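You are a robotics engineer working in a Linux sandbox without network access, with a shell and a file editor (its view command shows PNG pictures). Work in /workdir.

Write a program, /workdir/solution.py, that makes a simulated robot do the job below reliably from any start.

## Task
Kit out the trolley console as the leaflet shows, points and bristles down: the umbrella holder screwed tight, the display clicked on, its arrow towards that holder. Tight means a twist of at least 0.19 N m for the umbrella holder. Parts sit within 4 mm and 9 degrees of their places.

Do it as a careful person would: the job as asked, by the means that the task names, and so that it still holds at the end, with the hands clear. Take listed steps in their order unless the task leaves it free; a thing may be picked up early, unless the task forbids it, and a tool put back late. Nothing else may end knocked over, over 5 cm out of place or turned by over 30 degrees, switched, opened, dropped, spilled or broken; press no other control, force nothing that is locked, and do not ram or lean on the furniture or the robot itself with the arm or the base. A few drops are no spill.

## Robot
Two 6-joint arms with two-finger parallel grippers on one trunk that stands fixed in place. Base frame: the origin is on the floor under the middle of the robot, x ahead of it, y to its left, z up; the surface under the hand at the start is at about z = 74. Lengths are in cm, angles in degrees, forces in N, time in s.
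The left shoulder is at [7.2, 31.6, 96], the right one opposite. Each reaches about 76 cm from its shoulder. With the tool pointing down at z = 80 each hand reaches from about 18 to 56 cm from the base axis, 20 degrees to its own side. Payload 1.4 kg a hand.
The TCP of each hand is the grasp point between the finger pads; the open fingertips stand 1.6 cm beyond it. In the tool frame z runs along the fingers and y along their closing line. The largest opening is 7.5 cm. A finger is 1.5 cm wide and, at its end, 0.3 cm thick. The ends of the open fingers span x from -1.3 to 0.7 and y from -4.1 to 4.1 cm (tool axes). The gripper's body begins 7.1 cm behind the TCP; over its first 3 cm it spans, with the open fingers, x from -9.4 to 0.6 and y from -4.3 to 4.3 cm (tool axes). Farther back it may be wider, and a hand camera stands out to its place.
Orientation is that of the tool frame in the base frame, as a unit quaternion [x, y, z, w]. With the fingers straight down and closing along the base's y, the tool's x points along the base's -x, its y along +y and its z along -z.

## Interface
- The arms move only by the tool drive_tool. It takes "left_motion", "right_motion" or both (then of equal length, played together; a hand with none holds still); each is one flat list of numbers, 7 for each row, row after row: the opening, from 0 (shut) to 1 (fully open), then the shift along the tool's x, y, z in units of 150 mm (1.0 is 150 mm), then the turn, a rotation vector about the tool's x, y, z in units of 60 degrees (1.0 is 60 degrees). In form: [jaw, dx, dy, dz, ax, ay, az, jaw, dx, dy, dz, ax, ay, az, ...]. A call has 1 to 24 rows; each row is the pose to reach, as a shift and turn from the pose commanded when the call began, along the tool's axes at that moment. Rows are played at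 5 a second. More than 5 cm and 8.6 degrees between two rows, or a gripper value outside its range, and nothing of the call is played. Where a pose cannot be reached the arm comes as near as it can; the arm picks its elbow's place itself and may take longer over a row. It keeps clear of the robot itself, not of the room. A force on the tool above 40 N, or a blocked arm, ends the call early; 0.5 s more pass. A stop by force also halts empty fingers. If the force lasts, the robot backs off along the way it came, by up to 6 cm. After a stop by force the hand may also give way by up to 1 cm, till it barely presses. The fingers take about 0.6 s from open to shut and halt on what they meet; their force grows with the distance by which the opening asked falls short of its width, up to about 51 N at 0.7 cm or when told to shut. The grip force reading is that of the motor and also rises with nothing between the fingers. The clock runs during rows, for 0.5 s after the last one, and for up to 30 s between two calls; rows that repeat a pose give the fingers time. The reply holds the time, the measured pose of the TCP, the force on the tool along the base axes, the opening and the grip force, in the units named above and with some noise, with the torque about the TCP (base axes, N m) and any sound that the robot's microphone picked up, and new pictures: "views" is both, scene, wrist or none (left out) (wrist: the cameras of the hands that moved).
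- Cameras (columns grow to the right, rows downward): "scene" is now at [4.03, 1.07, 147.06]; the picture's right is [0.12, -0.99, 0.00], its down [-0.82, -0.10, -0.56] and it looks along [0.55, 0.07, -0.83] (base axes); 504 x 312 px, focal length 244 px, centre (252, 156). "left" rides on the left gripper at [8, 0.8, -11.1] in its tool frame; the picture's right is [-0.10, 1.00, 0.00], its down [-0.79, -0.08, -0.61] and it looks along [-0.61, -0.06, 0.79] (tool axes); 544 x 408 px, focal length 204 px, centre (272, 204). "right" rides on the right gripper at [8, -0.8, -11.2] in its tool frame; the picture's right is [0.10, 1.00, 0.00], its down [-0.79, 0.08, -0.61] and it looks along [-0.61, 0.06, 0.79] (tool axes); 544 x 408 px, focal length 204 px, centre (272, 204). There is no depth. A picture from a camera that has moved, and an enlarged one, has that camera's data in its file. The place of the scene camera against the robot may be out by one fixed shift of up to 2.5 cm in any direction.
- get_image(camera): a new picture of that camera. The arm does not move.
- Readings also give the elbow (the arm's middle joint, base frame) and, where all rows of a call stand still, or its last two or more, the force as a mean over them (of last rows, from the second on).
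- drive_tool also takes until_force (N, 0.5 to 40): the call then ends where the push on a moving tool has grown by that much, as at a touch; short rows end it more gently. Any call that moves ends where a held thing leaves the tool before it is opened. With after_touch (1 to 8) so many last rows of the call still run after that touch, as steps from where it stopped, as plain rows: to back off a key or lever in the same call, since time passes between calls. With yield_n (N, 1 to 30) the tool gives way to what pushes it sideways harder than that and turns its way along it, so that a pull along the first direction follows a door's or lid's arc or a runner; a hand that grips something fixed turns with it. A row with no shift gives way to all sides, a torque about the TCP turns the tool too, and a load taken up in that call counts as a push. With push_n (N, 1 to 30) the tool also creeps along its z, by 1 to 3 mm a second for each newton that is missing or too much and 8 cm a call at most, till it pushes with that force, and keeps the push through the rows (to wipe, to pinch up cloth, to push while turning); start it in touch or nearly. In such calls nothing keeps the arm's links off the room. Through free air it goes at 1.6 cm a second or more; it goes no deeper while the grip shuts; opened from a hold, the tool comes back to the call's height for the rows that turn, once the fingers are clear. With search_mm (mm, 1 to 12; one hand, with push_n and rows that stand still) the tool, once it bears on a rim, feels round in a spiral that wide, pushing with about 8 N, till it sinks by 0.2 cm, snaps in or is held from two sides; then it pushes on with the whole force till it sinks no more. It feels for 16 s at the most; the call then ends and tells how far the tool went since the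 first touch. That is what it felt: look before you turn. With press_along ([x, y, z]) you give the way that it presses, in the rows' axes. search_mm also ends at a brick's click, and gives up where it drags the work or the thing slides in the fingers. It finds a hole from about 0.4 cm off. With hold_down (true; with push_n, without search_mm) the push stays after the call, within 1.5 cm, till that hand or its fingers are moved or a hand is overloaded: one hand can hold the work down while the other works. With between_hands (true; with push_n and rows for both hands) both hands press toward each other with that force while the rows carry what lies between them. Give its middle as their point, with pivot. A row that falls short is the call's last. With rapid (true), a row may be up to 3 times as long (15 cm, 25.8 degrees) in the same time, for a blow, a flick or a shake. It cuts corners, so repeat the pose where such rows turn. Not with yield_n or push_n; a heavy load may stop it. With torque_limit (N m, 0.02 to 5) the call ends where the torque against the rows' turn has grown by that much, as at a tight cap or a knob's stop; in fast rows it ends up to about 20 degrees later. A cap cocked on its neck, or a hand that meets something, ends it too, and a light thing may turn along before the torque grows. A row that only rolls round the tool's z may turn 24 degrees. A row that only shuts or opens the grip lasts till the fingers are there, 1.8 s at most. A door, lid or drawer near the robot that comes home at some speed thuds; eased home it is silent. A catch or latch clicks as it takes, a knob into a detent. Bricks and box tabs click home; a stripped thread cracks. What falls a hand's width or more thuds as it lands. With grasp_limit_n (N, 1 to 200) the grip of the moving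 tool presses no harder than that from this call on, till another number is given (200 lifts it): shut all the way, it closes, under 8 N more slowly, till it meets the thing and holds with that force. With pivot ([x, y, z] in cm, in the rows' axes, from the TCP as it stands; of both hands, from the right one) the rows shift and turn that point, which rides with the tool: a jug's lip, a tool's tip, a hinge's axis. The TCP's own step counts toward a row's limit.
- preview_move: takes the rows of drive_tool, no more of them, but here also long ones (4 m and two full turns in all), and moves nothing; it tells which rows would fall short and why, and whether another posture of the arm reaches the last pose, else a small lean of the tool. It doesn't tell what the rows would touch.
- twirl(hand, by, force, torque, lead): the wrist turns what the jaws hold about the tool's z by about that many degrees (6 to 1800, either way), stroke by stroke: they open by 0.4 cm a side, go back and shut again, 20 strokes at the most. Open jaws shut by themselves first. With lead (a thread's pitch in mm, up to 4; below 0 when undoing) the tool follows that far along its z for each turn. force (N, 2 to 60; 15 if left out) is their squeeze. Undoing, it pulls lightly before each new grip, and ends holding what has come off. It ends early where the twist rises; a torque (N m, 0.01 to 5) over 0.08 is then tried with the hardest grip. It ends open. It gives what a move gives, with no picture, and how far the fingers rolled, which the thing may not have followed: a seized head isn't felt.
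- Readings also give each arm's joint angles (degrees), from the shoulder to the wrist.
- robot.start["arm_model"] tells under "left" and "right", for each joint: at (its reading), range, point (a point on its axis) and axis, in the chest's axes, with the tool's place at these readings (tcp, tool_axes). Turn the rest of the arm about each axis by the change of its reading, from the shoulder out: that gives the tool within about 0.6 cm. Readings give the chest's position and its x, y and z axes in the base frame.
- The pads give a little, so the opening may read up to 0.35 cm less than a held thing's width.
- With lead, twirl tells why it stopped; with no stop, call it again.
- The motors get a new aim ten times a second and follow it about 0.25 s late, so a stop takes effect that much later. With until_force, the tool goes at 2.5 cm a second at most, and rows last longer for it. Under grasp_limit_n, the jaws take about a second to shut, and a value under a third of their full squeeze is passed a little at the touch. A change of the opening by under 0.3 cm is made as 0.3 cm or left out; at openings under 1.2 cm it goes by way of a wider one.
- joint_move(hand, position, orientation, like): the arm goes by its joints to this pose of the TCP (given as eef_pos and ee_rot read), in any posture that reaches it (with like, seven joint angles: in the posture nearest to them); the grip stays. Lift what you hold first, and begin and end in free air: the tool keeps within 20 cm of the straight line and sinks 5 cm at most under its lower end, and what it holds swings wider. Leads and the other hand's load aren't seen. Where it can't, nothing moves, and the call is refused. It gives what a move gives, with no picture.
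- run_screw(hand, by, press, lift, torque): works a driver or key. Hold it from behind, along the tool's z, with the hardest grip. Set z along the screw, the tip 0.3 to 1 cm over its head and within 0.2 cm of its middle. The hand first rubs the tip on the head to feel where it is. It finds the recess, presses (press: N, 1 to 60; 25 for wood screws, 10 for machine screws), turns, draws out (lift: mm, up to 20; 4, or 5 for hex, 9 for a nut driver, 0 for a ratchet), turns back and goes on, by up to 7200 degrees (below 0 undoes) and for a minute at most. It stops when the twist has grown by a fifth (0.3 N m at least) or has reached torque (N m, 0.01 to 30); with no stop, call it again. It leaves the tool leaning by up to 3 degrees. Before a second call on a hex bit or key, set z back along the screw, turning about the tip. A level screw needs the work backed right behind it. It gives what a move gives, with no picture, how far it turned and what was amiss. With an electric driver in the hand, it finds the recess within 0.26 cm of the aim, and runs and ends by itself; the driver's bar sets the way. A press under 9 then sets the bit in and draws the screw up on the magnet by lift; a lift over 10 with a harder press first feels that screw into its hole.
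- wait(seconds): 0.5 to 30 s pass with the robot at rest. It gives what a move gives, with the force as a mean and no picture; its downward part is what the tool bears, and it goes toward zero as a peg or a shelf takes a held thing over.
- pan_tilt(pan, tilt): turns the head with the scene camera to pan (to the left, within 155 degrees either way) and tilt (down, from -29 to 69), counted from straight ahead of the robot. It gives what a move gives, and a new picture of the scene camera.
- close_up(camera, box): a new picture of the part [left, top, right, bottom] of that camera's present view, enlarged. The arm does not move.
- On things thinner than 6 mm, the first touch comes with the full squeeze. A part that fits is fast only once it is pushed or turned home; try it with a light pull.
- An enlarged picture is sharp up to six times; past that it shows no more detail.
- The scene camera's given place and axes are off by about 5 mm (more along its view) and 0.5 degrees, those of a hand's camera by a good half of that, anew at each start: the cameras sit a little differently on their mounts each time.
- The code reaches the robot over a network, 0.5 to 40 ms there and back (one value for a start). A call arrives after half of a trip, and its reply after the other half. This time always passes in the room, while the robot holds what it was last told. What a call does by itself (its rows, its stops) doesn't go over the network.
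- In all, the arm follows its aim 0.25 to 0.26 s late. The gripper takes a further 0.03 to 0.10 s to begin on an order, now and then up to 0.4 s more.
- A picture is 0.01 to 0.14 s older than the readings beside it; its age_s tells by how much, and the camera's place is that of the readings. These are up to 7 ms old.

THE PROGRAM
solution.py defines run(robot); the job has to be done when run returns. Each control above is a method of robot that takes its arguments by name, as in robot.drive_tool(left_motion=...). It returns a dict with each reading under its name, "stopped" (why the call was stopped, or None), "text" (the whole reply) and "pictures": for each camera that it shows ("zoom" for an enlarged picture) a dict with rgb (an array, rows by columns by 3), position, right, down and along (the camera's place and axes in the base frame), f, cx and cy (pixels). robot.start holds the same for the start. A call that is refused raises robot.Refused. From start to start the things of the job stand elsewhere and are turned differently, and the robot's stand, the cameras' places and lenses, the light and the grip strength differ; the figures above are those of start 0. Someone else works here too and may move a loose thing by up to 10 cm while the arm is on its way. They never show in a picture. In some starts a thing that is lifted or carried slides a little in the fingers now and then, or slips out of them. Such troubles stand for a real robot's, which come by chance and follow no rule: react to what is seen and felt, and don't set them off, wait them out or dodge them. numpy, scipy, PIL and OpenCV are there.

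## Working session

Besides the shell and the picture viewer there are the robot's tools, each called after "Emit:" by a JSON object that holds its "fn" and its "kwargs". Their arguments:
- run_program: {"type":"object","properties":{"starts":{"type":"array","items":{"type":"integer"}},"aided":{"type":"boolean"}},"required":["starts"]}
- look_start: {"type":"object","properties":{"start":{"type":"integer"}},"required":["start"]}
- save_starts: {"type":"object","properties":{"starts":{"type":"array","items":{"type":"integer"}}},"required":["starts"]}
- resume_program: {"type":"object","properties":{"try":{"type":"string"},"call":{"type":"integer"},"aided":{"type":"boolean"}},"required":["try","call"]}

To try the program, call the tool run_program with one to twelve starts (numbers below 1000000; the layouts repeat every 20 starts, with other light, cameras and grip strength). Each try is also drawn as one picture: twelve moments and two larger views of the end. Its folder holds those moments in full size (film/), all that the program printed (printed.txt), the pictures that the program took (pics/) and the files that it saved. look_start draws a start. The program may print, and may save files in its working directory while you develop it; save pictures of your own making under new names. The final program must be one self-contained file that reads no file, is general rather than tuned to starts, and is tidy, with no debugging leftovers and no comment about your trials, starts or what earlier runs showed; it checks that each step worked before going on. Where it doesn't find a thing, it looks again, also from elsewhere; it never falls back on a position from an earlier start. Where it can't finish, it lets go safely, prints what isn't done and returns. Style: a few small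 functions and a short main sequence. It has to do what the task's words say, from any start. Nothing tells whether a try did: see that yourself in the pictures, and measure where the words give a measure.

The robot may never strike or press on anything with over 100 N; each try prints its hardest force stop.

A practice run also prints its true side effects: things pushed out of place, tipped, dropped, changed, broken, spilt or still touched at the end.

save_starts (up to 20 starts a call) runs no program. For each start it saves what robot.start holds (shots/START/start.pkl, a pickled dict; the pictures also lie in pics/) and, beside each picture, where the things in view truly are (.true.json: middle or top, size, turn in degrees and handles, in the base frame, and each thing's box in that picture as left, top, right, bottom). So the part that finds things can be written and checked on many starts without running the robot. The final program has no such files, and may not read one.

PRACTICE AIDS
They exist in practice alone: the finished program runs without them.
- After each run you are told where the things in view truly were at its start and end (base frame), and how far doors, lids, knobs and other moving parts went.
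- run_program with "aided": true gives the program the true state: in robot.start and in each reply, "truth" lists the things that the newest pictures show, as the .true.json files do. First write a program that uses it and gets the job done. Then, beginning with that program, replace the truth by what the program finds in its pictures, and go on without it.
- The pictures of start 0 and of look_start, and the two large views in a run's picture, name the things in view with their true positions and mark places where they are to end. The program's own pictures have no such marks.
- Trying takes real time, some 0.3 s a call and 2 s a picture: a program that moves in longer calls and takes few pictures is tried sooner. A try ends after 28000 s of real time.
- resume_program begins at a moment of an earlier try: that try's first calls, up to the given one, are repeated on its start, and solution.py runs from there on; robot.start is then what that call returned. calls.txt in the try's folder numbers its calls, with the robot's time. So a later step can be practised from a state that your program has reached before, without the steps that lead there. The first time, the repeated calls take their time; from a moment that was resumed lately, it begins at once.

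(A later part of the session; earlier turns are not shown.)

```bash
cd /workdir && ls && wc -l src/*.py && cat src/i_main.py && cat src/h_steps.py
```

```text
build.py
dev.py
dr
e1.py
ed.py
fits.pkl
goals.pkl
kept.py
layouts.pkl
lg
mm.py
mont.py
o1.txt
o2.txt
off.py
pics
pt
refine.py
runs
selfc.pkl
shots
sl.py
sm
solution.py
src
src_v19
src_v21
src_v25
src_v36
src_v38
src_v40
st.py
start0
t1.py
t10.py
t11.py
t12.py
t13.py
t14.py
t15.py
t16.py
t17.py
t18.py
t19.py
t2.py
t20.py
t21.py
t22.py
t23.py
t24.py
t25.py
t26.py
t27.py
t28.py
t29.py
t3.py
t30.py
t31.py
t32.py
t33.py
t34.py
t35.py
t36.py
t37.py
t38.py
t39.py
t4.py
t40.py
t41.py
t42.py
t43.py
t44.py
t45.py
t5.py
t6.py
t7.py
t8.py
t9.py
  138 src/a_geometry.py
  115 src/b_shapes.py
  153 src/c_kit.py
  180 src/d_vision.py
   67 src/debug.py
  167 src/e_arm.py
   28 src/exp0.py
    9 src/exp1.py
   23 src/exp10.py
   25 src/exp2.py
   22 src/exp3.py
   23 src/exp4.py
   24 src/exp5.py
    6 src/exp6.py
   14 src/exp7.py
   20 src/exp8.py
    9 src/exp9.py
  197 src/f_bench.py
  319 src/g_plan.py
  293 src/h_steps.py
  105 src/i_main.py
 1937 total


# ---------------------------------------------------------------- the job

MISHAPS = Trouble, ValueError, IndexError, cv2.error  # the last three come of pictures that show nothing to fit


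def look_round(bench):
    """Take the arms out of the picture and find the console and the blocks; tells whether they were found."""
    for pan, tilt in (0, 56), (0, 48), (15, 60), (-15, 60):
        try:
            for arm in bench.arms:
                swing(arm, arm.rest_pose)
            bench.survey(pan, tilt)
            return True
        except (*MISHAPS, bench.robot.Refused) as trouble:
            print("Trouble:", trouble)
    return False


def stand_back(bench):
    """Free the fingers, take the hands out of the way and look where the console and the blocks are."""
    for arm in bench.arms:
        if gap_between(arm.pose, arm.rest_pose)[0] > 3:
            arm.move(arm.pose)
            arm.open(0 if arm.held else arm.opening + 1.0)
            if arm.held and not arm.holds(arm.held):
                arm.lose()
            arm.move(arm.raised(arm.aim, 2))
    for arm in bench.arms:
        rest(bench, arm)
    for base in bench.bases:
        refind(bench, base)


def let_go(bench):
    """Set down what a hand still holds where it was taken."""
    for arm in bench.arms:
        if arm.held:
            rest(bench, arm)
            bench.look(arm)
            arm.move(arm.held.taken_from @ inv(arm.held.local), speed=2, until_force=12)
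            arm.lose()
    stand_back(bench)


def start_afresh(bench, part):
    """Stand a held or awkwardly dropped part where it waited, and see that the console is within reach."""
    if part.parent is None and not part.missing and not part.lying:
        arm = bench.arm_for(part)
        grip = choose_grip(bench, arm, part, homing_merits(bench, arm, part, grips(part))[1].max(-1))
        homes, value = homing_merits(bench, arm, part, grip)
        grasp(bench, arm, part, grip)
        part.taken_from = homes[value.argmax()]
        arm.move(arm.raised(arm.aim, LIFT), speed=4)
    let_go(bench)
    bring_console_near(bench)


def inspect(bench):
    """With the hands clear, see that all parts are still in their places."""
    let_go(bench)
    for part in bench.group(bench.console)[1:]:
        before = part.local
        part.missing, part.local = bench.confirm(part, spread(0.2, 4)) < 0.3, before


def persist(bench, task, *things):
    """Do a step; after a mishap, stand back, look and try it again. Tells whether it was done."""
    for attempt in range(4):
        try:
            if attempt:
                stand_back(bench)
            task(bench, *things)
            return True
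        except (*MISHAPS, bench.robot.Refused) as trouble:
            print("Trouble:", trouble)
            if not isinstance(trouble, Trouble): print(traceback.format_exc())  #D
            snapshot(bench)  #D
    return False


def kit_out(bench):
    for part in bench.parts:
        if not part.seated: checkpoint(bench, part.name)  #D
        if part is bench.pen and part.parent is part.block:
            persist(bench, bring_chips_near)
        for _ in range(2):
            if not part.seated and not persist(bench, put, part):
                persist(bench, start_afresh, part)
        if part is not bench.card:
            persist(bench, tow_back)


def run(robot):
    bench = Bench(robot)
    if look_round(bench) and all(persist(bench, calibrate, arm) for arm in bench.arms):
        persist(bench, bring_console_near)
        for _ in range(2):
            kit_out(bench)
            if persist(bench, inspect) and all(part.seated for part in bench.parts):
                break
    left_over = [part.name for part in bench.parts if not part.seated]
    print("Not done: " + ", ".join(left_over) if left_over else "The console is kitted out.")
    verdict(bench)  #D


# ---------------------------------------------------------------- getting ready

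def rest(bench, arm):
    """Take an arm out of the way; one that holds a part keeps it over where it took it."""
    goal = arm.raised(arm.held.taken_from @ inv(arm.held.local), LIFT) if arm.held else arm.rest_pose
    if gap_between(arm.aim, goal)[0] > 2:
        travel(bench, arm, goal)


def calibrate(bench, arm):
    """Learn where the hand's camera sits, from the fingers in its picture, and how the arm's readings err."""
    inward = -1 if arm is bench.left else 1
    views = []
    for y, heading, lean in ((0, -20, 15), (15, 60, 25)):
        swing(arm, tool_pose(SHOULDER[arm.side] + [34, y * inward, 1], heading * inward, lean))
        views.append(bench.look(arm))
    for view in views:
        view.camera = arm.pose @ arm.mount
    fit = Fit(views, [arm.hand], [], view.camera, spread([0.3, 0.3, 0.55], 0.3))
    keep("fingers", fit)  #D
    arm.mount = inv(fit.motion @ arm.pose) @ view.camera
    arm.doubt[6:9, 6:9] += 0.3 * np.eye(3)
    bench.look(arm)
    rest(bench, arm)


def refind(bench, base):
    """Look where a base stands now."""
    seen = bench.follow(base, bench.from_above(base.pose[:3, 3] + 3 * UP), 1.5, 5)
    say("  refind", base.name, seen, base.pose[:2, 3], yaw_of(base.pose))  #D
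    if seen < 0.44:
        bench.search(base, bench.from_above())


def locate(bench, arm, thing):
    """See from near by just how a thing stands; a second camera and a wider search settle a doubt."""
    things = bench.group(thing)
    fit = Fit([bench.look(arm)], things, bench.besides(things), thing.pose, thing.play)
    if thing in bench.parts and (fit.seen < 0.6 or thing.parent is None):
        views = two_views(bench, arm, thing, bench.ground(thing))
        wider = Fit(views, things, bench.besides(things), thing.pose, 3 * thing.play)
        say("  wider", fit.seen, wider.seen)  #D
        fit = wider if wider.seen > fit.seen - 0.1 else fit
    keep("waiting " + thing.name, fit)  #D
    if fit.seen < 0.35:
        raise Missing(thing)
    thing.pose = fit.motion @ thing.pose


def reach(bench, arm, thing, grip, opening, over):
    """Bring the open fingers down round a thing, looking on the way."""
    arm.jaw = min(opening, 7.5)
    travel(bench, arm, arm.raised(thing.pose @ grip, over))
    locate(bench, arm, thing)
    for height in (over - 1, 0):
        goal = arm.raised(thing.pose @ grip, height)
        for _ in range(5):
            touched = arm.move(goal, speed=4) or arm.force[2] > 10
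            if touched:
                arm.move(shifted(arm.pose, GIVE * arm.force))
            if not height or gap_between(arm.pose, goal)[0] > 0.22:
                bench.look(arm, bench.ground(thing))
            say(" reach", height, step_between(goal, arm.pose) * [1, 1, 1, 57, 57, 57], arm.force)  #D
            if gap_between(arm.pose, goal)[0] < 0.22 or touched:
                break
        if gap_between(arm.pose, goal)[0] > 0.6:
            raise Trouble(f"the fingers do not get round the {thing.name}")


def drag(bench, arm, base, path, opening):
    """Grip a base and slide it through poses; the soft arm is told to make up for its lag, and not to bear down."""
    grip = inv(base.pose) @ arm.pose
    arm.open(0)
    for goal in [*path[1:], path[-1]]:
        arm.nudge(shifted(goal @ grip, 0.04 * arm.force[2] * UP), speed=5)
        base.pose = upright(arm.pose @ inv(grip), TABLE)
        say(" drag", step_between(goal, arm.pose @ inv(grip)) * [1, 1, 1, 57, 57, 57], gap_between(arm.pose, arm.aim), arm.force, arm.moment, arm.opening, arm.reply["stopped"])  #D
        if gap_between(arm.pose, arm.aim)[0] > 7:
            break
    arm.move(base.pose @ grip)
    arm.open(opening)
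    arm.move(shifted(arm.aim, 3 * UP))
    rest(bench, arm)
    for moved in bench.bases:
        refind(bench, moved)


def bring_console_near(bench):
    for _ in range(6):
        plan = next_drag(bench)
        if plan is None:
            return
        arm, grip, width, path = plan
        say("pinch", arm.side, width, grip[:2, 3], len(path), path[-1, :2, 3], yaw_of(path[-1]))  #D
        reach(bench, arm, bench.console, grip, width + 1.8, 4)
        drag(bench, arm, bench.console, path, width + 1.5)


def tow(bench, handle, path):
    """Slide a block by a part that sticks in it."""
    arm = bench.arm_for(handle)
    rest(bench, bench.other(arm))
    reach(bench, arm, handle, towing_grip(bench, arm, handle, path), 3.0, handle.length - 3.6)
    drag(bench, arm, handle.block, path, 3.5)


def bring_chips_near(bench):
    """Fingers cannot lean out to a chip that faces the robot, so a far block is eased a few cm nearer."""
    if min(reach_margin(bench, bench.left, chip) for chip in bench.chips) < -18:
        tow(bench, bench.pen, towing_path(bench, bench.pen, bench.chips, 4))


def tow_back(bench):
    while bench.towed:
        handle, path = bench.towed[-1]
        tow(bench, handle, np.array([handle.block.pose, *path[-2::-1]]))
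        bench.towed.pop()


# ---------------------------------------------------------------- taking and placing

def pick(bench, arm, part):
    """Grasp a part so that it can be placed; one that is out of reach has its block towed first."""
    handle = bench.cleaner if part.block is bench.gear_block else bench.pen
    towable = part is not handle and part.parent is handle.parent is part.block and len(bench.towed) < 3
    if towable and reach_margin(bench, arm, part) < 2:
        path = towing_path(bench, handle, [part, bench.finder] if part is bench.card else [part])
        if gap_between(path[0], path[-1])[0] > 1:
            tow(bench, handle, path)
            bench.towed.append((handle, path))
    grasp(bench, arm, part, choose_grip(bench, arm, part, placing_merits(bench, arm, part)))


def grasp(bench, arm, part, grip):
    """Shut the fingers on a part; if they are tipped, it will line up with them as it is lifted."""
    part.tried.append(grip)
    reach(bench, arm, part, grip, part.width + 1.0, part.length - part.height + 2.5)
    arm.open(0)
    say("gripped", arm.opening, arm.reply[arm.side + "_grasp_force"])  #D
    measure(bench, arm, part, bench.ground(part))
    part.attach(arm.hand)
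    arm.held, part.taken_from = part, part.pose
    part.local = PAD @ step(np.r_[0, 0, 0, np.cross([0, grip[2, 1], 0], grip[2, :3])]) @ inv(PAD) @ part.local


def two_views(bench, arm, part, ground):
    """Near pictures of a part by the hand's camera and the scene camera, both set right by what stands round it."""
    close = bench.look(arm, ground, bench.from_hand(arm, carry(part.pose, [2 * UP])[0], 9))
    above = bench.from_above(part.middle, 10)
    above.camera = inv(Fit([above], ground, bench.besides(ground), part.pose, spread(0.2, 0.3)).motion) @ above.camera
    return [close, above]


def measure(bench, arm, part, ground):
    """See where the hand is and how the part sits in it: as before, or slid in the fingers."""
    if not arm.holds(part):
        raise Missing(part)
    views, best = two_views(bench, arm, part, ground), None
    pads = arm.pose @ PAD
    for doubt in spread(0.12, 1.5), spread([0.2, 0.15, 0.5], [2, 8, 1.5]), spread([0.6, 0.15, 1], [2, 20, 1.5]):
        if best is None or best.seen < (0.8 if arm.held else 0.5):
            fit = Fit(views, [part], bench.besides([part]), upright(pads, pads[2, 3]), doubt)
            if best and fit.seen > best.seen + 0.05: say("   SLID", best.seen, fit.seen, fit.x * [1, 1, 1, 57, 57, 57])  #D
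            best = fit if best is None or fit.seen > best.seen + 0.05 else best
    keep(part.name, best, part, bench.besides([part]))  #D
    if best.seen < 0.3:
        raise Trouble(f"the {part.name} is not seen in the fingers")
    part.pose = best.motion @ part.pose


def hover(bench, arm, part, rim):
    """Bring a part over its place; gives the pose in which to let it go."""
    seats = seat_for(bench, part) @ pose(yaw=part.spins)
    tools = seats @ inv(part.local)
    value = placing_merit(bench, arm, part, tools)
    if value.max() < -2:
        raise Trouble(f"the place of the {part.name} is out of reach")
    seat = seats[(value - 0.1 * abs(value) * times_tried(part, tools)).argmax()]
    part.tried.append(seat @ inv(part.local))
    say("hover", value.max(), arm.angles(seat @ inv(part.local))[0])  #D
    travel(bench, arm, arm.raised(upright(seat, rim + 1.2) @ inv(part.local), 1.3))
    bench.look(arm, bench.group(bench.console))
    arm.move(upright(seat, rim + 1.2) @ inv(part.local))
    measure(bench, arm, part, bench.group(bench.console))
    return seat


def sink(arm, part, seat, rim):
    """Lower a held part in short steps, pushing as hard as a tight fit needs; tells whether it got past the rim."""
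    height = foot = (arm.aim @ part.local)[2, 3]
    push = 0.0
    for _ in range(40):
        freely = foot < rim - 0.5 and push < 3
        height -= np.clip(foot - seat[2, 3] - 0.1, 0.3, 0.7) if freely else 0.3
        aim = arm.braced(upright(seat, height) @ inv(part.local), (push > 3) * min(push + 2, 18))
        arm.move(aim, speed=2 if freely else 0.8)
        push = arm.force[2]
        foot, aside = part.pose[2, 3] + GIVE * push, norm((part.pose - seat)[:2, 3])
        say(" step", step_between(upright(seat, rim), part.pose) * [1, 1, 1, 57, 57, 57], gap_between(arm.pose, arm.aim)[1], arm.force)  #D
        clicked = part.clips and "snap" in str(arm.reply.get("heard"))
        part.fast |= clicked
        blocked = push > (4.5 if foot > rim - 0.2 or aside > 1.2 else 32) or arm.stopped
        if clicked or blocked or foot < seat[2, 3] + (0.22 if (freely or push < 3) and not part.clips else -0.4):
            break
    if push > 3:
        arm.move(upright(seat, foot) @ inv(part.local))
    return part.fast if part.clips else foot < rim - 0.4


def insert(bench, part):
    """Take a part and put it into its place; where it bears on the rim, lift it and aim anew."""
    arm, rim = bench.arm_for(part), TABLE + part.rim
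    rest(bench, bench.other(arm))
    if arm.held is None:
        half_way_in = part.parent is bench.console
        pick(bench, arm, part)
        if half_way_in and sink(arm, part, seat_for(bench, part), rim):
            return release(bench, arm, part)
        arm.move(arm.raised(arm.aim, LIFT), speed=4)
        say("lifted", arm.opening, arm.force, arm.pose[:3, 3] - arm.aim[:3, 3])  #D
    refind(bench, bench.console)
    seat, lag = hover(bench, arm, part, rim), np.zeros(3)
    for peck in range(14):
        spiral = 0.055 * np.sqrt(max(peck - 1, 0)) * np.array([np.cos(2.4 * peck), np.sin(2.4 * peck), 0])
        aim = shifted(seat, spiral - lag)
        arm.move(upright(aim, rim + 0.3) @ inv(part.local), speed=3)
        measure(bench, arm, part, bench.group(bench.console))
        arm.move(upright(aim, rim + 0.25) @ inv(part.local), speed=1)
        say(" peck", peck, step_between(seat, aim)[:2])  #D
        if sink(arm, part, aim, rim):
            return release(bench, arm, part)
        lag += (np.clip((part.pose - aim)[:3, 3], -0.15, 0.15) * FLAT - lag) / (peck + 1)
    raise Trouble(f"the {part.name} does not go in")


def release(bench, arm, part):
    """Let a part go and see how it stands; till then it counts as missing."""
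    arm.open(part.width + 0.9)
    arm.held, part.parent, part.local, part.missing = None, bench.console, part.place, True
    clear = part.length - part.height + 2.2
    arm.move(shifted(arm.aim, min(clear, LIFT) * UP), speed=5)
    if clear > LIFT:
        arm.move(arm.raised(arm.aim, clear - LIFT))
    if bench.gauge(part, two_views(bench, arm, part, bench.ground(part))) < 0.35:
        raise Missing(part)
    part.missing = False


def wind_up(arm, part):
    """Turn the gripped holder on by single degrees; tells whether it stands a firm twist."""
    for _ in range(12):
        arm.drive([part.pose @ pose(yaw=-1.2) @ inv(part.pose) @ arm.aim])
        say("  wind", yaw_of(arm.aim), yaw_of(arm.pose), arm.moment)  #D
        if arm.moment[2] > TIGHT:
            return True
    return False


def screw(bench):
    """Turn the holder down its stud, stroke by stroke, while the other hand holds the console."""
    arm, helper, part = bench.right, bench.left, bench.holder
    pinch, width = steadying_pinch(bench, helper)
    reach(bench, helper, bench.console, pinch, width + 1.8, 4)
    helper.open(0)
    stroke = longest_stroke(bench, arm, part)
    reach(bench, arm, part, stroke[0], part.width + 1.2, 4)
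    way = part.pose @ stroke
    for _ in range(600 // len(way)):
        arm.open(0)
        part.fast = bool(arm.drive(shifted(way, -0.2 * UP), torque_limit=0.3)) and wind_up(arm, part)
        say(" turn", arm.stopped, step_between(arm.aim, arm.pose) * [1, 1, 1, 57, 57, 57], arm.force, arm.moment)  #D
        if part.fast:
            break
        arm.open(part.width + 1.2)
        arm.drive(way[abs(wrap(yaw_of(way) - yaw_of(arm.aim))).argmin()::-1])
    arm.move(arm.pose)
    helper.open(width + 1.5)
    helper.move(shifted(helper.aim, 3 * UP))
    rest(bench, helper)
    release(bench, arm, part)


def put(bench, part):
    if part.missing:
        bench.seek(part)
    if part.parent is not bench.console or not (part.seated or part is bench.holder):
        insert(bench, part)
    if part is bench.holder and not part.seated:
        screw(bench)
    if not part.seated:
        raise Trouble(f"the {part.name} does not sit right")
```

```bash
cd /workdir && cat src/g_plan.py
```

```text
# ---------------------------------------------------------------- choosing grips and ways

PAD = pose([-0.15, 0, 0.75])
LEANS = np.array([0, 8, 15, 22, 30, 38, 46, 55, 65, -8, -15, -22, -30])
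SLANTS = np.array([50, 58, 66, 74, -50, -58, -66])
LIFT = 3.5
EASY_REACH = 40.5, -3.0, -95.0  # x, y and yaw of the console that suit both arms' joints best
TRAIL = {"gear block": 325, "tee block": 160}  # pulled aside, a block turns by lever x way / so many square cm


def clearance(things, points, most):
    """The least distance from the things, up to `most`, for each set of points (sets x points x 3)."""
    flat = points.reshape(-1, 3)
    distance = np.full(len(flat), float(most))
    low = np.flatnonzero(flat[:, 2] < TABLE + 25)
    x, y, z = flat[low].T.copy()
    for thing in things:
        corners = carry(thing.pose, np.vstack([solid.points for solid in thing.solids]))
        start, end = corners.min(0) - most, corners.max(0) + most
        near = low[(z < end[2]) & (x > start[0]) & (x < end[0]) & (y > start[1]) & (y < end[1])]
        own = carry(inv(thing.pose), flat[near])
        for solid in thing.solids:
            if len(near) and np.ptp(solid.points[:, 2]) > 0.1:
                distance[near] = np.minimum(distance[near], solid.distance(own, most))
    return distance.reshape(points.shape[:-1]).min(-1)


def slack_at(arm, tools, lift=LIFT):
    return np.minimum(arm.angles(tools)[1], arm.angles(shifted(tools, lift * UP))[1])


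def merit(bench, arm, tools, opening, spared, lift=LIFT):
    """How well each tool pose keeps off the joints' ends and off other things; below zero it will not do."""
    slack = slack_at(arm, tools, lift)
    value, able = np.minimum(slack - 2, -1.0), slack > 2
    points = carry(tools[able], gripper_points(opening, 0.5))
    room = clearance([t for t in [*bench.parts, bench.leaflet] if t not in spared], points, 1.5)
    room = np.minimum(room, clearance([bench.other(arm).hand], points, 5) - 3.5)
    floor = clearance([base for base in bench.bases if base not in spared], points, 1)
    floor = np.minimum(floor, points[..., 2].min(-1) - TABLE)
    ease = 10 + np.minimum(slack[able], 12) / 2 + 8 * np.sqrt(np.maximum(room, 0))
    value[able] = np.where((room > 0.2) & (floor > -0.15), ease, ease / 50 - 1)
    return value


def sight(bench, arm, tools, point, part):
    """From 0 to 1, how freely the hand's camera sees a point from each tool pose."""
    rays = np.linspace((tools @ arm.mount)[..., :3, 3], point, 50, axis=-2)
    return np.maximum(clearance([p for p in bench.parts if p is not part], rays, 1), 0)


def grips(part):
    """Tool poses in the part's frame: headings x leans. A lying part is taken aslant, with the fingers' very ends."""
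    leans, pad = (SLANTS, pose([0, 0, 1.95 - part.width / 2])) if part.lying else (LEANS, PAD)
    return tool_pose(part.height * UP, np.array(part.headings)[:, None], leans) @ inv(pad)


def seat_for(bench, part):
    """Where the part is let go: at its place, or as much higher as keeps the fingers off the deck."""
    thread = 0.5 if part is bench.holder else 0
    return shifted(bench.console.pose @ part.place, max(DECK + 1.25 - part.place[2, 3] - part.height, thread) * UP)


def second_sight(bench, arm, tools, point):
    """From 0 to 1, how well the scene camera sees a point past the hand, and from another side than the hand does."""
    line_of_sight = unit(bench.overview.camera[:3, 3] - point)
    ray = carry(inv(tools), point + np.arange(4, 30)[:, None] * line_of_sight)
    room = np.min([solid.distance(ray.reshape(-1, 3), 3) for solid in gripper_solids(1.0)[6:8]], 0)
    apart = norm(np.cross(unit((tools @ arm.mount)[..., :3, 3] - point), line_of_sight))
    return np.maximum(room.reshape(ray.shape[:-1]).min(-1), 0) / 3 * np.minimum(apart / 0.6, 1)


def placing_merit(bench, arm, part, tools):
    mouth = carry(bench.console.pose, [[*part.place[:2, 3], DECK]])[0]
    value = merit(bench, arm, tools, part.width + 0.8, [part], max(part.rim + 1.2 - part.place[2, 3], LIFT))
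    bonus = 5 * sight(bench, arm, tools, mouth, part) + 3 * second_sight(bench, arm, tools, mouth)
    return value + np.where(value > 0, bonus, bonus / 50)


def placing_merits(bench, arm, part):
    """For each grip, the merit of placing the part, turned in the best of the ways in which it fits."""
    value = placing_merit(bench, arm, part, seat_for(bench, part) @ grips(part))
    return np.maximum(value, value.max(0)) if len(part.spins) > 1 and part.parent is not bench.console else value


def homing_merits(bench, arm, part, options):
    """Poses in which a part may stand where it waited, and their merits for each grip: the less turned, the better."""
    yaws = np.arange(-90, 91, 15)
    homes = part.block.pose @ part.home @ pose(yaw=yaws)
    able = merit(bench, arm, homes @ options[..., None, :, :], part.width + 1.0, [part]) > 0
    return homes, np.where(able, 100 - abs(yaws), -1)


def times_tried(part, tools):
    return sum(abs(tools - tried)[..., :3, :3].max((-2, -1)) < 0.1 for tried in part.tried)


def choose_grip(bench, arm, part, placing):
    """The best grip on a part, given the grips' merits where it goes; rather an untried one, and rather untipped."""
    options = grips(part)
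    awkward = abs(np.degrees(np.arcsin(-options[..., 2, 0])) - 10) / 5 + 30 * abs((part.pose @ options)[..., 2, 1])
    awkward += 6 * times_tried(part, options)
    for tip, lift in (0, LIFT), (0, 0), (2, 0), (4, 0), (6, 0), (8, 0):
        tools = arm.tipped(part.pose @ options, tip)
        taking = merit(bench, arm, tools, part.width + 1.0, [part], lift)
        value = np.where(np.minimum(taking, placing) > 0, 100 + (taking + placing) / 2 - awkward, -1)
        best = np.unravel_index(value.argmax(), value.shape)
        say(part.name, "heading", part.headings[best[0]], "lean", np.degrees(np.arcsin(-options[best][2, 0])), "merit", value[best], tip, lift)  #D
        if value[best] > 0:
            return inv(part.pose) @ tools[best]
    raise Trouble(f"the {part.name} is out of reach")


def arcs(arm, ends, width, rng, count=16):
    """Knots, in joint readings, of some arcs that rise between two tool poses and stray so widely."""
    out = unit((ends[:, :3, 3] - SHOULDER[arm.side]) * FLAT)
    rise = rng.uniform(0, 1, (count, 1, 1)) * 0.6 + rng.uniform(0, 0.4, (count, 2, 1))
    tilts = Rotation.from_rotvec((np.cross(out, UP) * rise * rng.uniform(0.2, 1, (count, 2, 1))).reshape(-1, 3))
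    vias = shifted(ends, 24 * rise * UP + width * (rng.standard_normal((count, 2, 3)) - out / 2))
    vias[..., :3, :3] = tilts.as_matrix().reshape(count, 2, 3, 3) @ ends[:, :3, :3]
    knots = np.tile(arm.angles(ends)[0][[0, 0, 1, 1]], (count, 1, 1))
    knots[:, 1:3] = np.clip(arm.angles(vias)[0], JOINT_RANGE[:, 0] + 2, JOINT_RANGE[:, 1] - 2)
    return knots


def route(bench, arm, goal):
    """Joint readings along a smooth way to a tool pose that keeps the hand and its load clear."""
    load = [arm.held] if arm.held else []
    points = [gripper_points(round(arm.opening if load else arm.jaw), 1.2)] + [carry(p.local, p.points) for p in load]
    things = [t for t in [*bench.bases, *bench.parts, bench.leaflet] if t not in load]
    best, rng = (np.inf, None, None), np.random.default_rng(0)
    for width in (1, 3, 5, 8):
        knots = arcs(arm, np.array([arm.aim, goal]), width, rng)
        tools = arm.frames(curve(knots, 28))[-1]
        swept = carry(tools, np.vstack(points))
        rooms = np.minimum(clearance(things, swept, 3.5), swept[..., 2].min(-1) - TABLE)
        steps = norm(np.gradient(tools[..., :3, 3], axis=1))
        costs = (steps * (1 + (3.5 - rooms) ** 3)).sum(1) + 100 * np.maximum(rooms[0, [0, -1]].min() - rooms.min(1), 0)
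        _, arc, room = best = min(best, *zip(costs, knots, rooms), key=lambda option: option[0])
        if room[7:-7].min() > 2.5 and room.min() > room[[0, -1]].min() - 0.2:
            break
    say("route", width, best[0], room[::3])  #D
    if room.min() < min(0.15, room[0] - 0.1):
        raise Trouble("there is no free way for the hand")
    return curve(arc, 400)


def curve(knots, count):
    t = (1 - np.cos(np.linspace(0, np.pi, count))) / 2
    return np.c_[(1 - t) ** 3, 3 * t * (1 - t) ** 2, 3 * t ** 2 * (1 - t), t ** 3] @ knots


def swing(arm, goal):
    """Go straight by the joints, high above the table."""
    arm.sweep(curve(arm.angles(np.array([arm.aim, arm.aim, goal, goal]))[0], 400))


def travel(bench, arm, goal):
    arm.sweep(route(bench, arm, goal))


# ---------------------------------------------------------------- bringing the work within reach

# the console's walls that can be pinched: the place, the heading along the wall, and its thickness
WALLS = ([((0.5, 6.48), 0, 4.6)] + [((-10.2, y), 0, 1.1) for y in (-8.2, -2.7, 2.7, 8.2)]
         + [((-12.96, y), 90, 1.1) for y in (-5.4, 0, 5.4)])
PINCHES = [(tool_pose([*at, DECK - 0.4 - width / 12], heading + turn, lean) @ inv(PAD), width)
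           for at, heading, width in WALLS for turn in (0, 180) for lean in LEANS[1:7]]


def pinch_cost(grip, width):
    """The thick wall and upright fingers give the surest hold."""
    return 3 - width / 4 + abs(grip[2, 0]) / 2 + abs(grip[1, 3]) / 40


def pinchable(bench, arm, tools, width):
    return merit(bench, arm, tools, width + 1.6, [bench.console]) > 0


def table_room(bench, base, poses, *more):
    """For each pose of a base, its distance from other things and how far it keeps behind the table's edge."""
    rim = carry(poses, surface(base.solids[1:2], 1.5) * FLAT + UP)
    others = [t for t in [*bench.bases, *bench.parts, *more] if t is not base and t.parent is None]
    return clearance(others, rim, 2), rim[..., 0].min(-1) - bench.table_edge


def least_by_region(values, regions):
    least = np.full(regions.max() + 1, np.inf)
    np.minimum.at(least, regions[regions > 0], values[regions > 0])
    return least[regions]


def cheapest_way(cells, toll, start, ends):
    """Flat indices of the cheapest way through a grid's open cells, each cell having a cost for ending there."""
    nodes, places = np.flatnonzero(cells), np.argwhere(cells)
    a, b = KDTree(places).query_pairs(1.8, output_type="ndarray").T
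    lengths = norm(places[a] - places[b]) * (toll[cells][a] + toll[cells][b])
    first = np.searchsorted(nodes, start)
    cost, before = dijkstra(csr_matrix((lengths, (a, b)), (len(nodes),) * 2), False, first, True)
    way = [(ends[cells] + cost / 200).argmin()]
    while way[-1] != first:
        way.append(before[way[-1]])
    return nodes[way[::-1]]


class DragGrid:
    """Poses of the console over x, y and yaw: which are free, what passing them costs, and how ill they serve."""

    def __init__(self, bench):
        start, (best_x, best_y, best_yaw) = bench.console.pose, EASY_REACH
        overhang = np.clip(bench.table_edge - 35, 0, 2)
        goal = pose([max(best_x, bench.table_edge + 10 - overhang), best_y, TABLE], best_yaw)
        x, y, yaw = np.mgrid[-6:36:1.5, -30:30:1.5, -15:376:7.5]
        self.poses = shifted(goal @ pose(yaw=yaw), np.stack([x, y, 0 * x], -1))
        self.far = np.hypot(norm((self.poses - start)[..., :3, 3]), (yaw - (yaw_of(start) - best_yaw) % 360) / 5)
        self.here, self.listed = self.far.argmin(), self.poses.reshape(-1, 4, 4)
        self.listed[self.here] = start
        room, inside = np.stack([table_room(bench, bench.console, row, bench.leaflet) for row in self.poses], 1)
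        self.free = (room > -0.7) & (inside > -4) | (self.far < 2)
        self.clear = (room > 0.3) | (self.far < 2)
        self.toll = 1 + 2 * (2 - room) ** 2 + np.maximum(-inside, 0)
        self.flaws = np.hypot(norm((self.poses - goal)[..., :3, 3]), wrap(yaw_of(self.poses) - best_yaw) / 4)
        self.flaws += 4 * np.maximum(1.3 - room, 0) - 0.8 * room + 1.5 * np.maximum(-inside - overhang, 0)

    def holds(self, bench):
        """Each arm and pinch, with the regions of poses that one drag by it connects, and the cost of that drag."""
        for arm, (grip, width) in product(bench.arms, PINCHES):
            slack = np.full(self.free.shape, -9, np.float32)
            slack[self.free] = slack_at(arm, self.poses[self.free] @ grip)
            if not pinchable(bench, arm, self.listed[[self.here]] @ grip, width)[0]:
                slack[self.far < 3] = -9
            cost = np.maximum(12 - slack, 0) / 8 + float(pinch_cost(grip, width))
            for cells, brushing in (self.clear, 0), (self.free, 4):
                regions = ndimage.label(cells & (slack > np.minimum(self.far - 1, 5)), np.ones((3, 3, 3)), np.int16)[0]
                yield arm, grip, width, regions, cost + brushing


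def next_drag(bench):
    """Arm, grip, wall thickness and path for the first of the few drags that bring the console within easy reach."""
    grid = DragGrid(bench)
    holds, flaws, here = list(grid.holds(bench)), grid.flaws, grid.here
    least, best = flaws.flat[here], None
    for *_, regions, cost in holds * 4:
        flaws = np.minimum(flaws, least_by_region(flaws, regions) + cost)
    for arm, grip, width, regions, cost in holds:
        if least_by_region(flaws, regions).flat[here] + cost.flat[here] < least:
            way = cheapest_way(regions == regions.flat[here], grid.toll, here, flaws)
            way = way[np.cumprod(pinchable(bench, arm, grid.listed[way] @ grip, width)) > 0]
            if len(way) > 1 and flaws.flat[way[-1]] + cost.flat[here] < least:
                least, best = flaws.flat[way[-1]] + cost.flat[here], (arm, grip, width, grid.listed[way])
    return best


def steadying_pinch(bench, arm):
    """The grip, and the wall's thickness, by which an arm holds the console still, well away from the holder."""
    for grip, width in sorted(PINCHES, key=lambda pinch: pinch_cost(*pinch) + pinch[0][0, 3]):
        tool = bench.console.pose @ grip
        if pinchable(bench, arm, tool[None], width)[0] and slack_at(arm, tool) > 6:
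            return grip, width
    raise Trouble("the console cannot be held")


def reach_margin(bench, arm, part):
    """By how many degrees the joints keep off their ends when a part is taken by a grip that has room at both ends."""
    tools, placing = part.pose @ grips(part), placing_merits(bench, arm, part)
    taking = np.minimum(slack_at(arm, tools), merit(bench, arm, tools, part.width + 1.0, [part]) + 2)
    return np.where((placing > 0) & (LEANS < 50), np.minimum(taking, placing / 2), -99).max()


def trailing(handle, pulls):
    """Poses (16 x pulls) through which a block trails after a part that sticks in it: first aside, then along."""
    block, lever = handle.block, handle.home[:3, 3] * FLAT
    yaw, paths = np.full(len(pulls), yaw_of(block.pose)), []
    for t in np.linspace(0, 1, 16):
        paths.append(pose(carry(block.pose, [lever]) + pulls * [t ** 3, t * (2 - t), 0], yaw) @ pose(-lever))
        way = pulls * [3 * t * t, 2 - 2 * t, 0] / 15
        yaw = yaw + np.degrees(np.cross(paths[-1][:, :3, :3] @ lever, way)[:, 2] / TRAIL[block.name])
    return np.array(paths)


def towing_path(bench, handle, wanted, farthest=30):
    """The path of the handle's block after which the wanted parts are best reached; it may be to stay put."""
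    block, arm = handle.block, bench.arm_for(handle)
    pulls = np.mgrid[-24:7:2, -16:17:2, 0:1].reshape(3, -1).T
    paths, far = trailing(handle, pulls), norm(pulls)
    room, inside = np.array([table_room(bench, block, poses) for poses in paths[1:]]).min(0)
    value, start = np.full(len(pulls), -np.inf), block.pose
    for k in np.flatnonzero((room > -0.4) & (inside > -8) & (far <= farthest) | (far == 0)):
        block.pose = paths[-1, k]
        margins = np.array([reach_margin(bench, arm, part) for part in wanted if part.parent is block])
        value[k] = (margins + 3 * np.minimum(margins - 5, 0)).sum()
    block.pose = start
    value += 10 * np.minimum(room - 1.2, 0) + np.minimum(inside, 0) + 5 * np.minimum(inside + 5, 0) - far / 3
    say("tow", pulls[value.argmax()], value.max(), room[value.argmax()], inside[value.argmax()])  #D
    return paths[:, value.argmax()]


def towing_grip(bench, arm, handle, path):
    """A low grip on a part that sticks in a block, which serves all along the block's path."""
    options = shifted(grips(handle)[::2, :7].reshape(-1, 4, 4), -2 * UP)
    on_the_way = merit(bench, arm, path[5::5] @ handle.local @ options[:, None], 3.0, bench.group(handle.block))
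    value = np.minimum(merit(bench, arm, handle.pose @ options, 3.0, [handle]), on_the_way.min(1))
    if handle.parent is not handle.block or value.max() < 0:
        raise Trouble(f"the {handle.block.name} cannot be towed")
    return options[value.argmax()]


def longest_stroke(bench, arm, part):
    """Grips, turning clockwise, for the longest stroke that the arm can make round a standing part."""
    options = tool_pose(part.height * UP, np.arange(360, 0, -6)[:, None], LEANS[:4]) @ inv(PAD)
    able = merit(bench, arm, part.pose @ options, part.width + 1.0, [part]) > 0
    counts = np.cumprod([np.roll(able, -k, 0) for k in range(32)], 0).sum(0)
    first, lean = np.unravel_index((counts - LEANS[:4] / 4).argmax(), counts.shape)
    say("stroke", counts[first, lean], LEANS[lean])  #D
    if counts[first, lean] < 3:
        raise Trouble(f"there is no room to turn the {part.name}")
    return np.roll(options[:, lean], -first, 0)[:counts[first, lean]]
```

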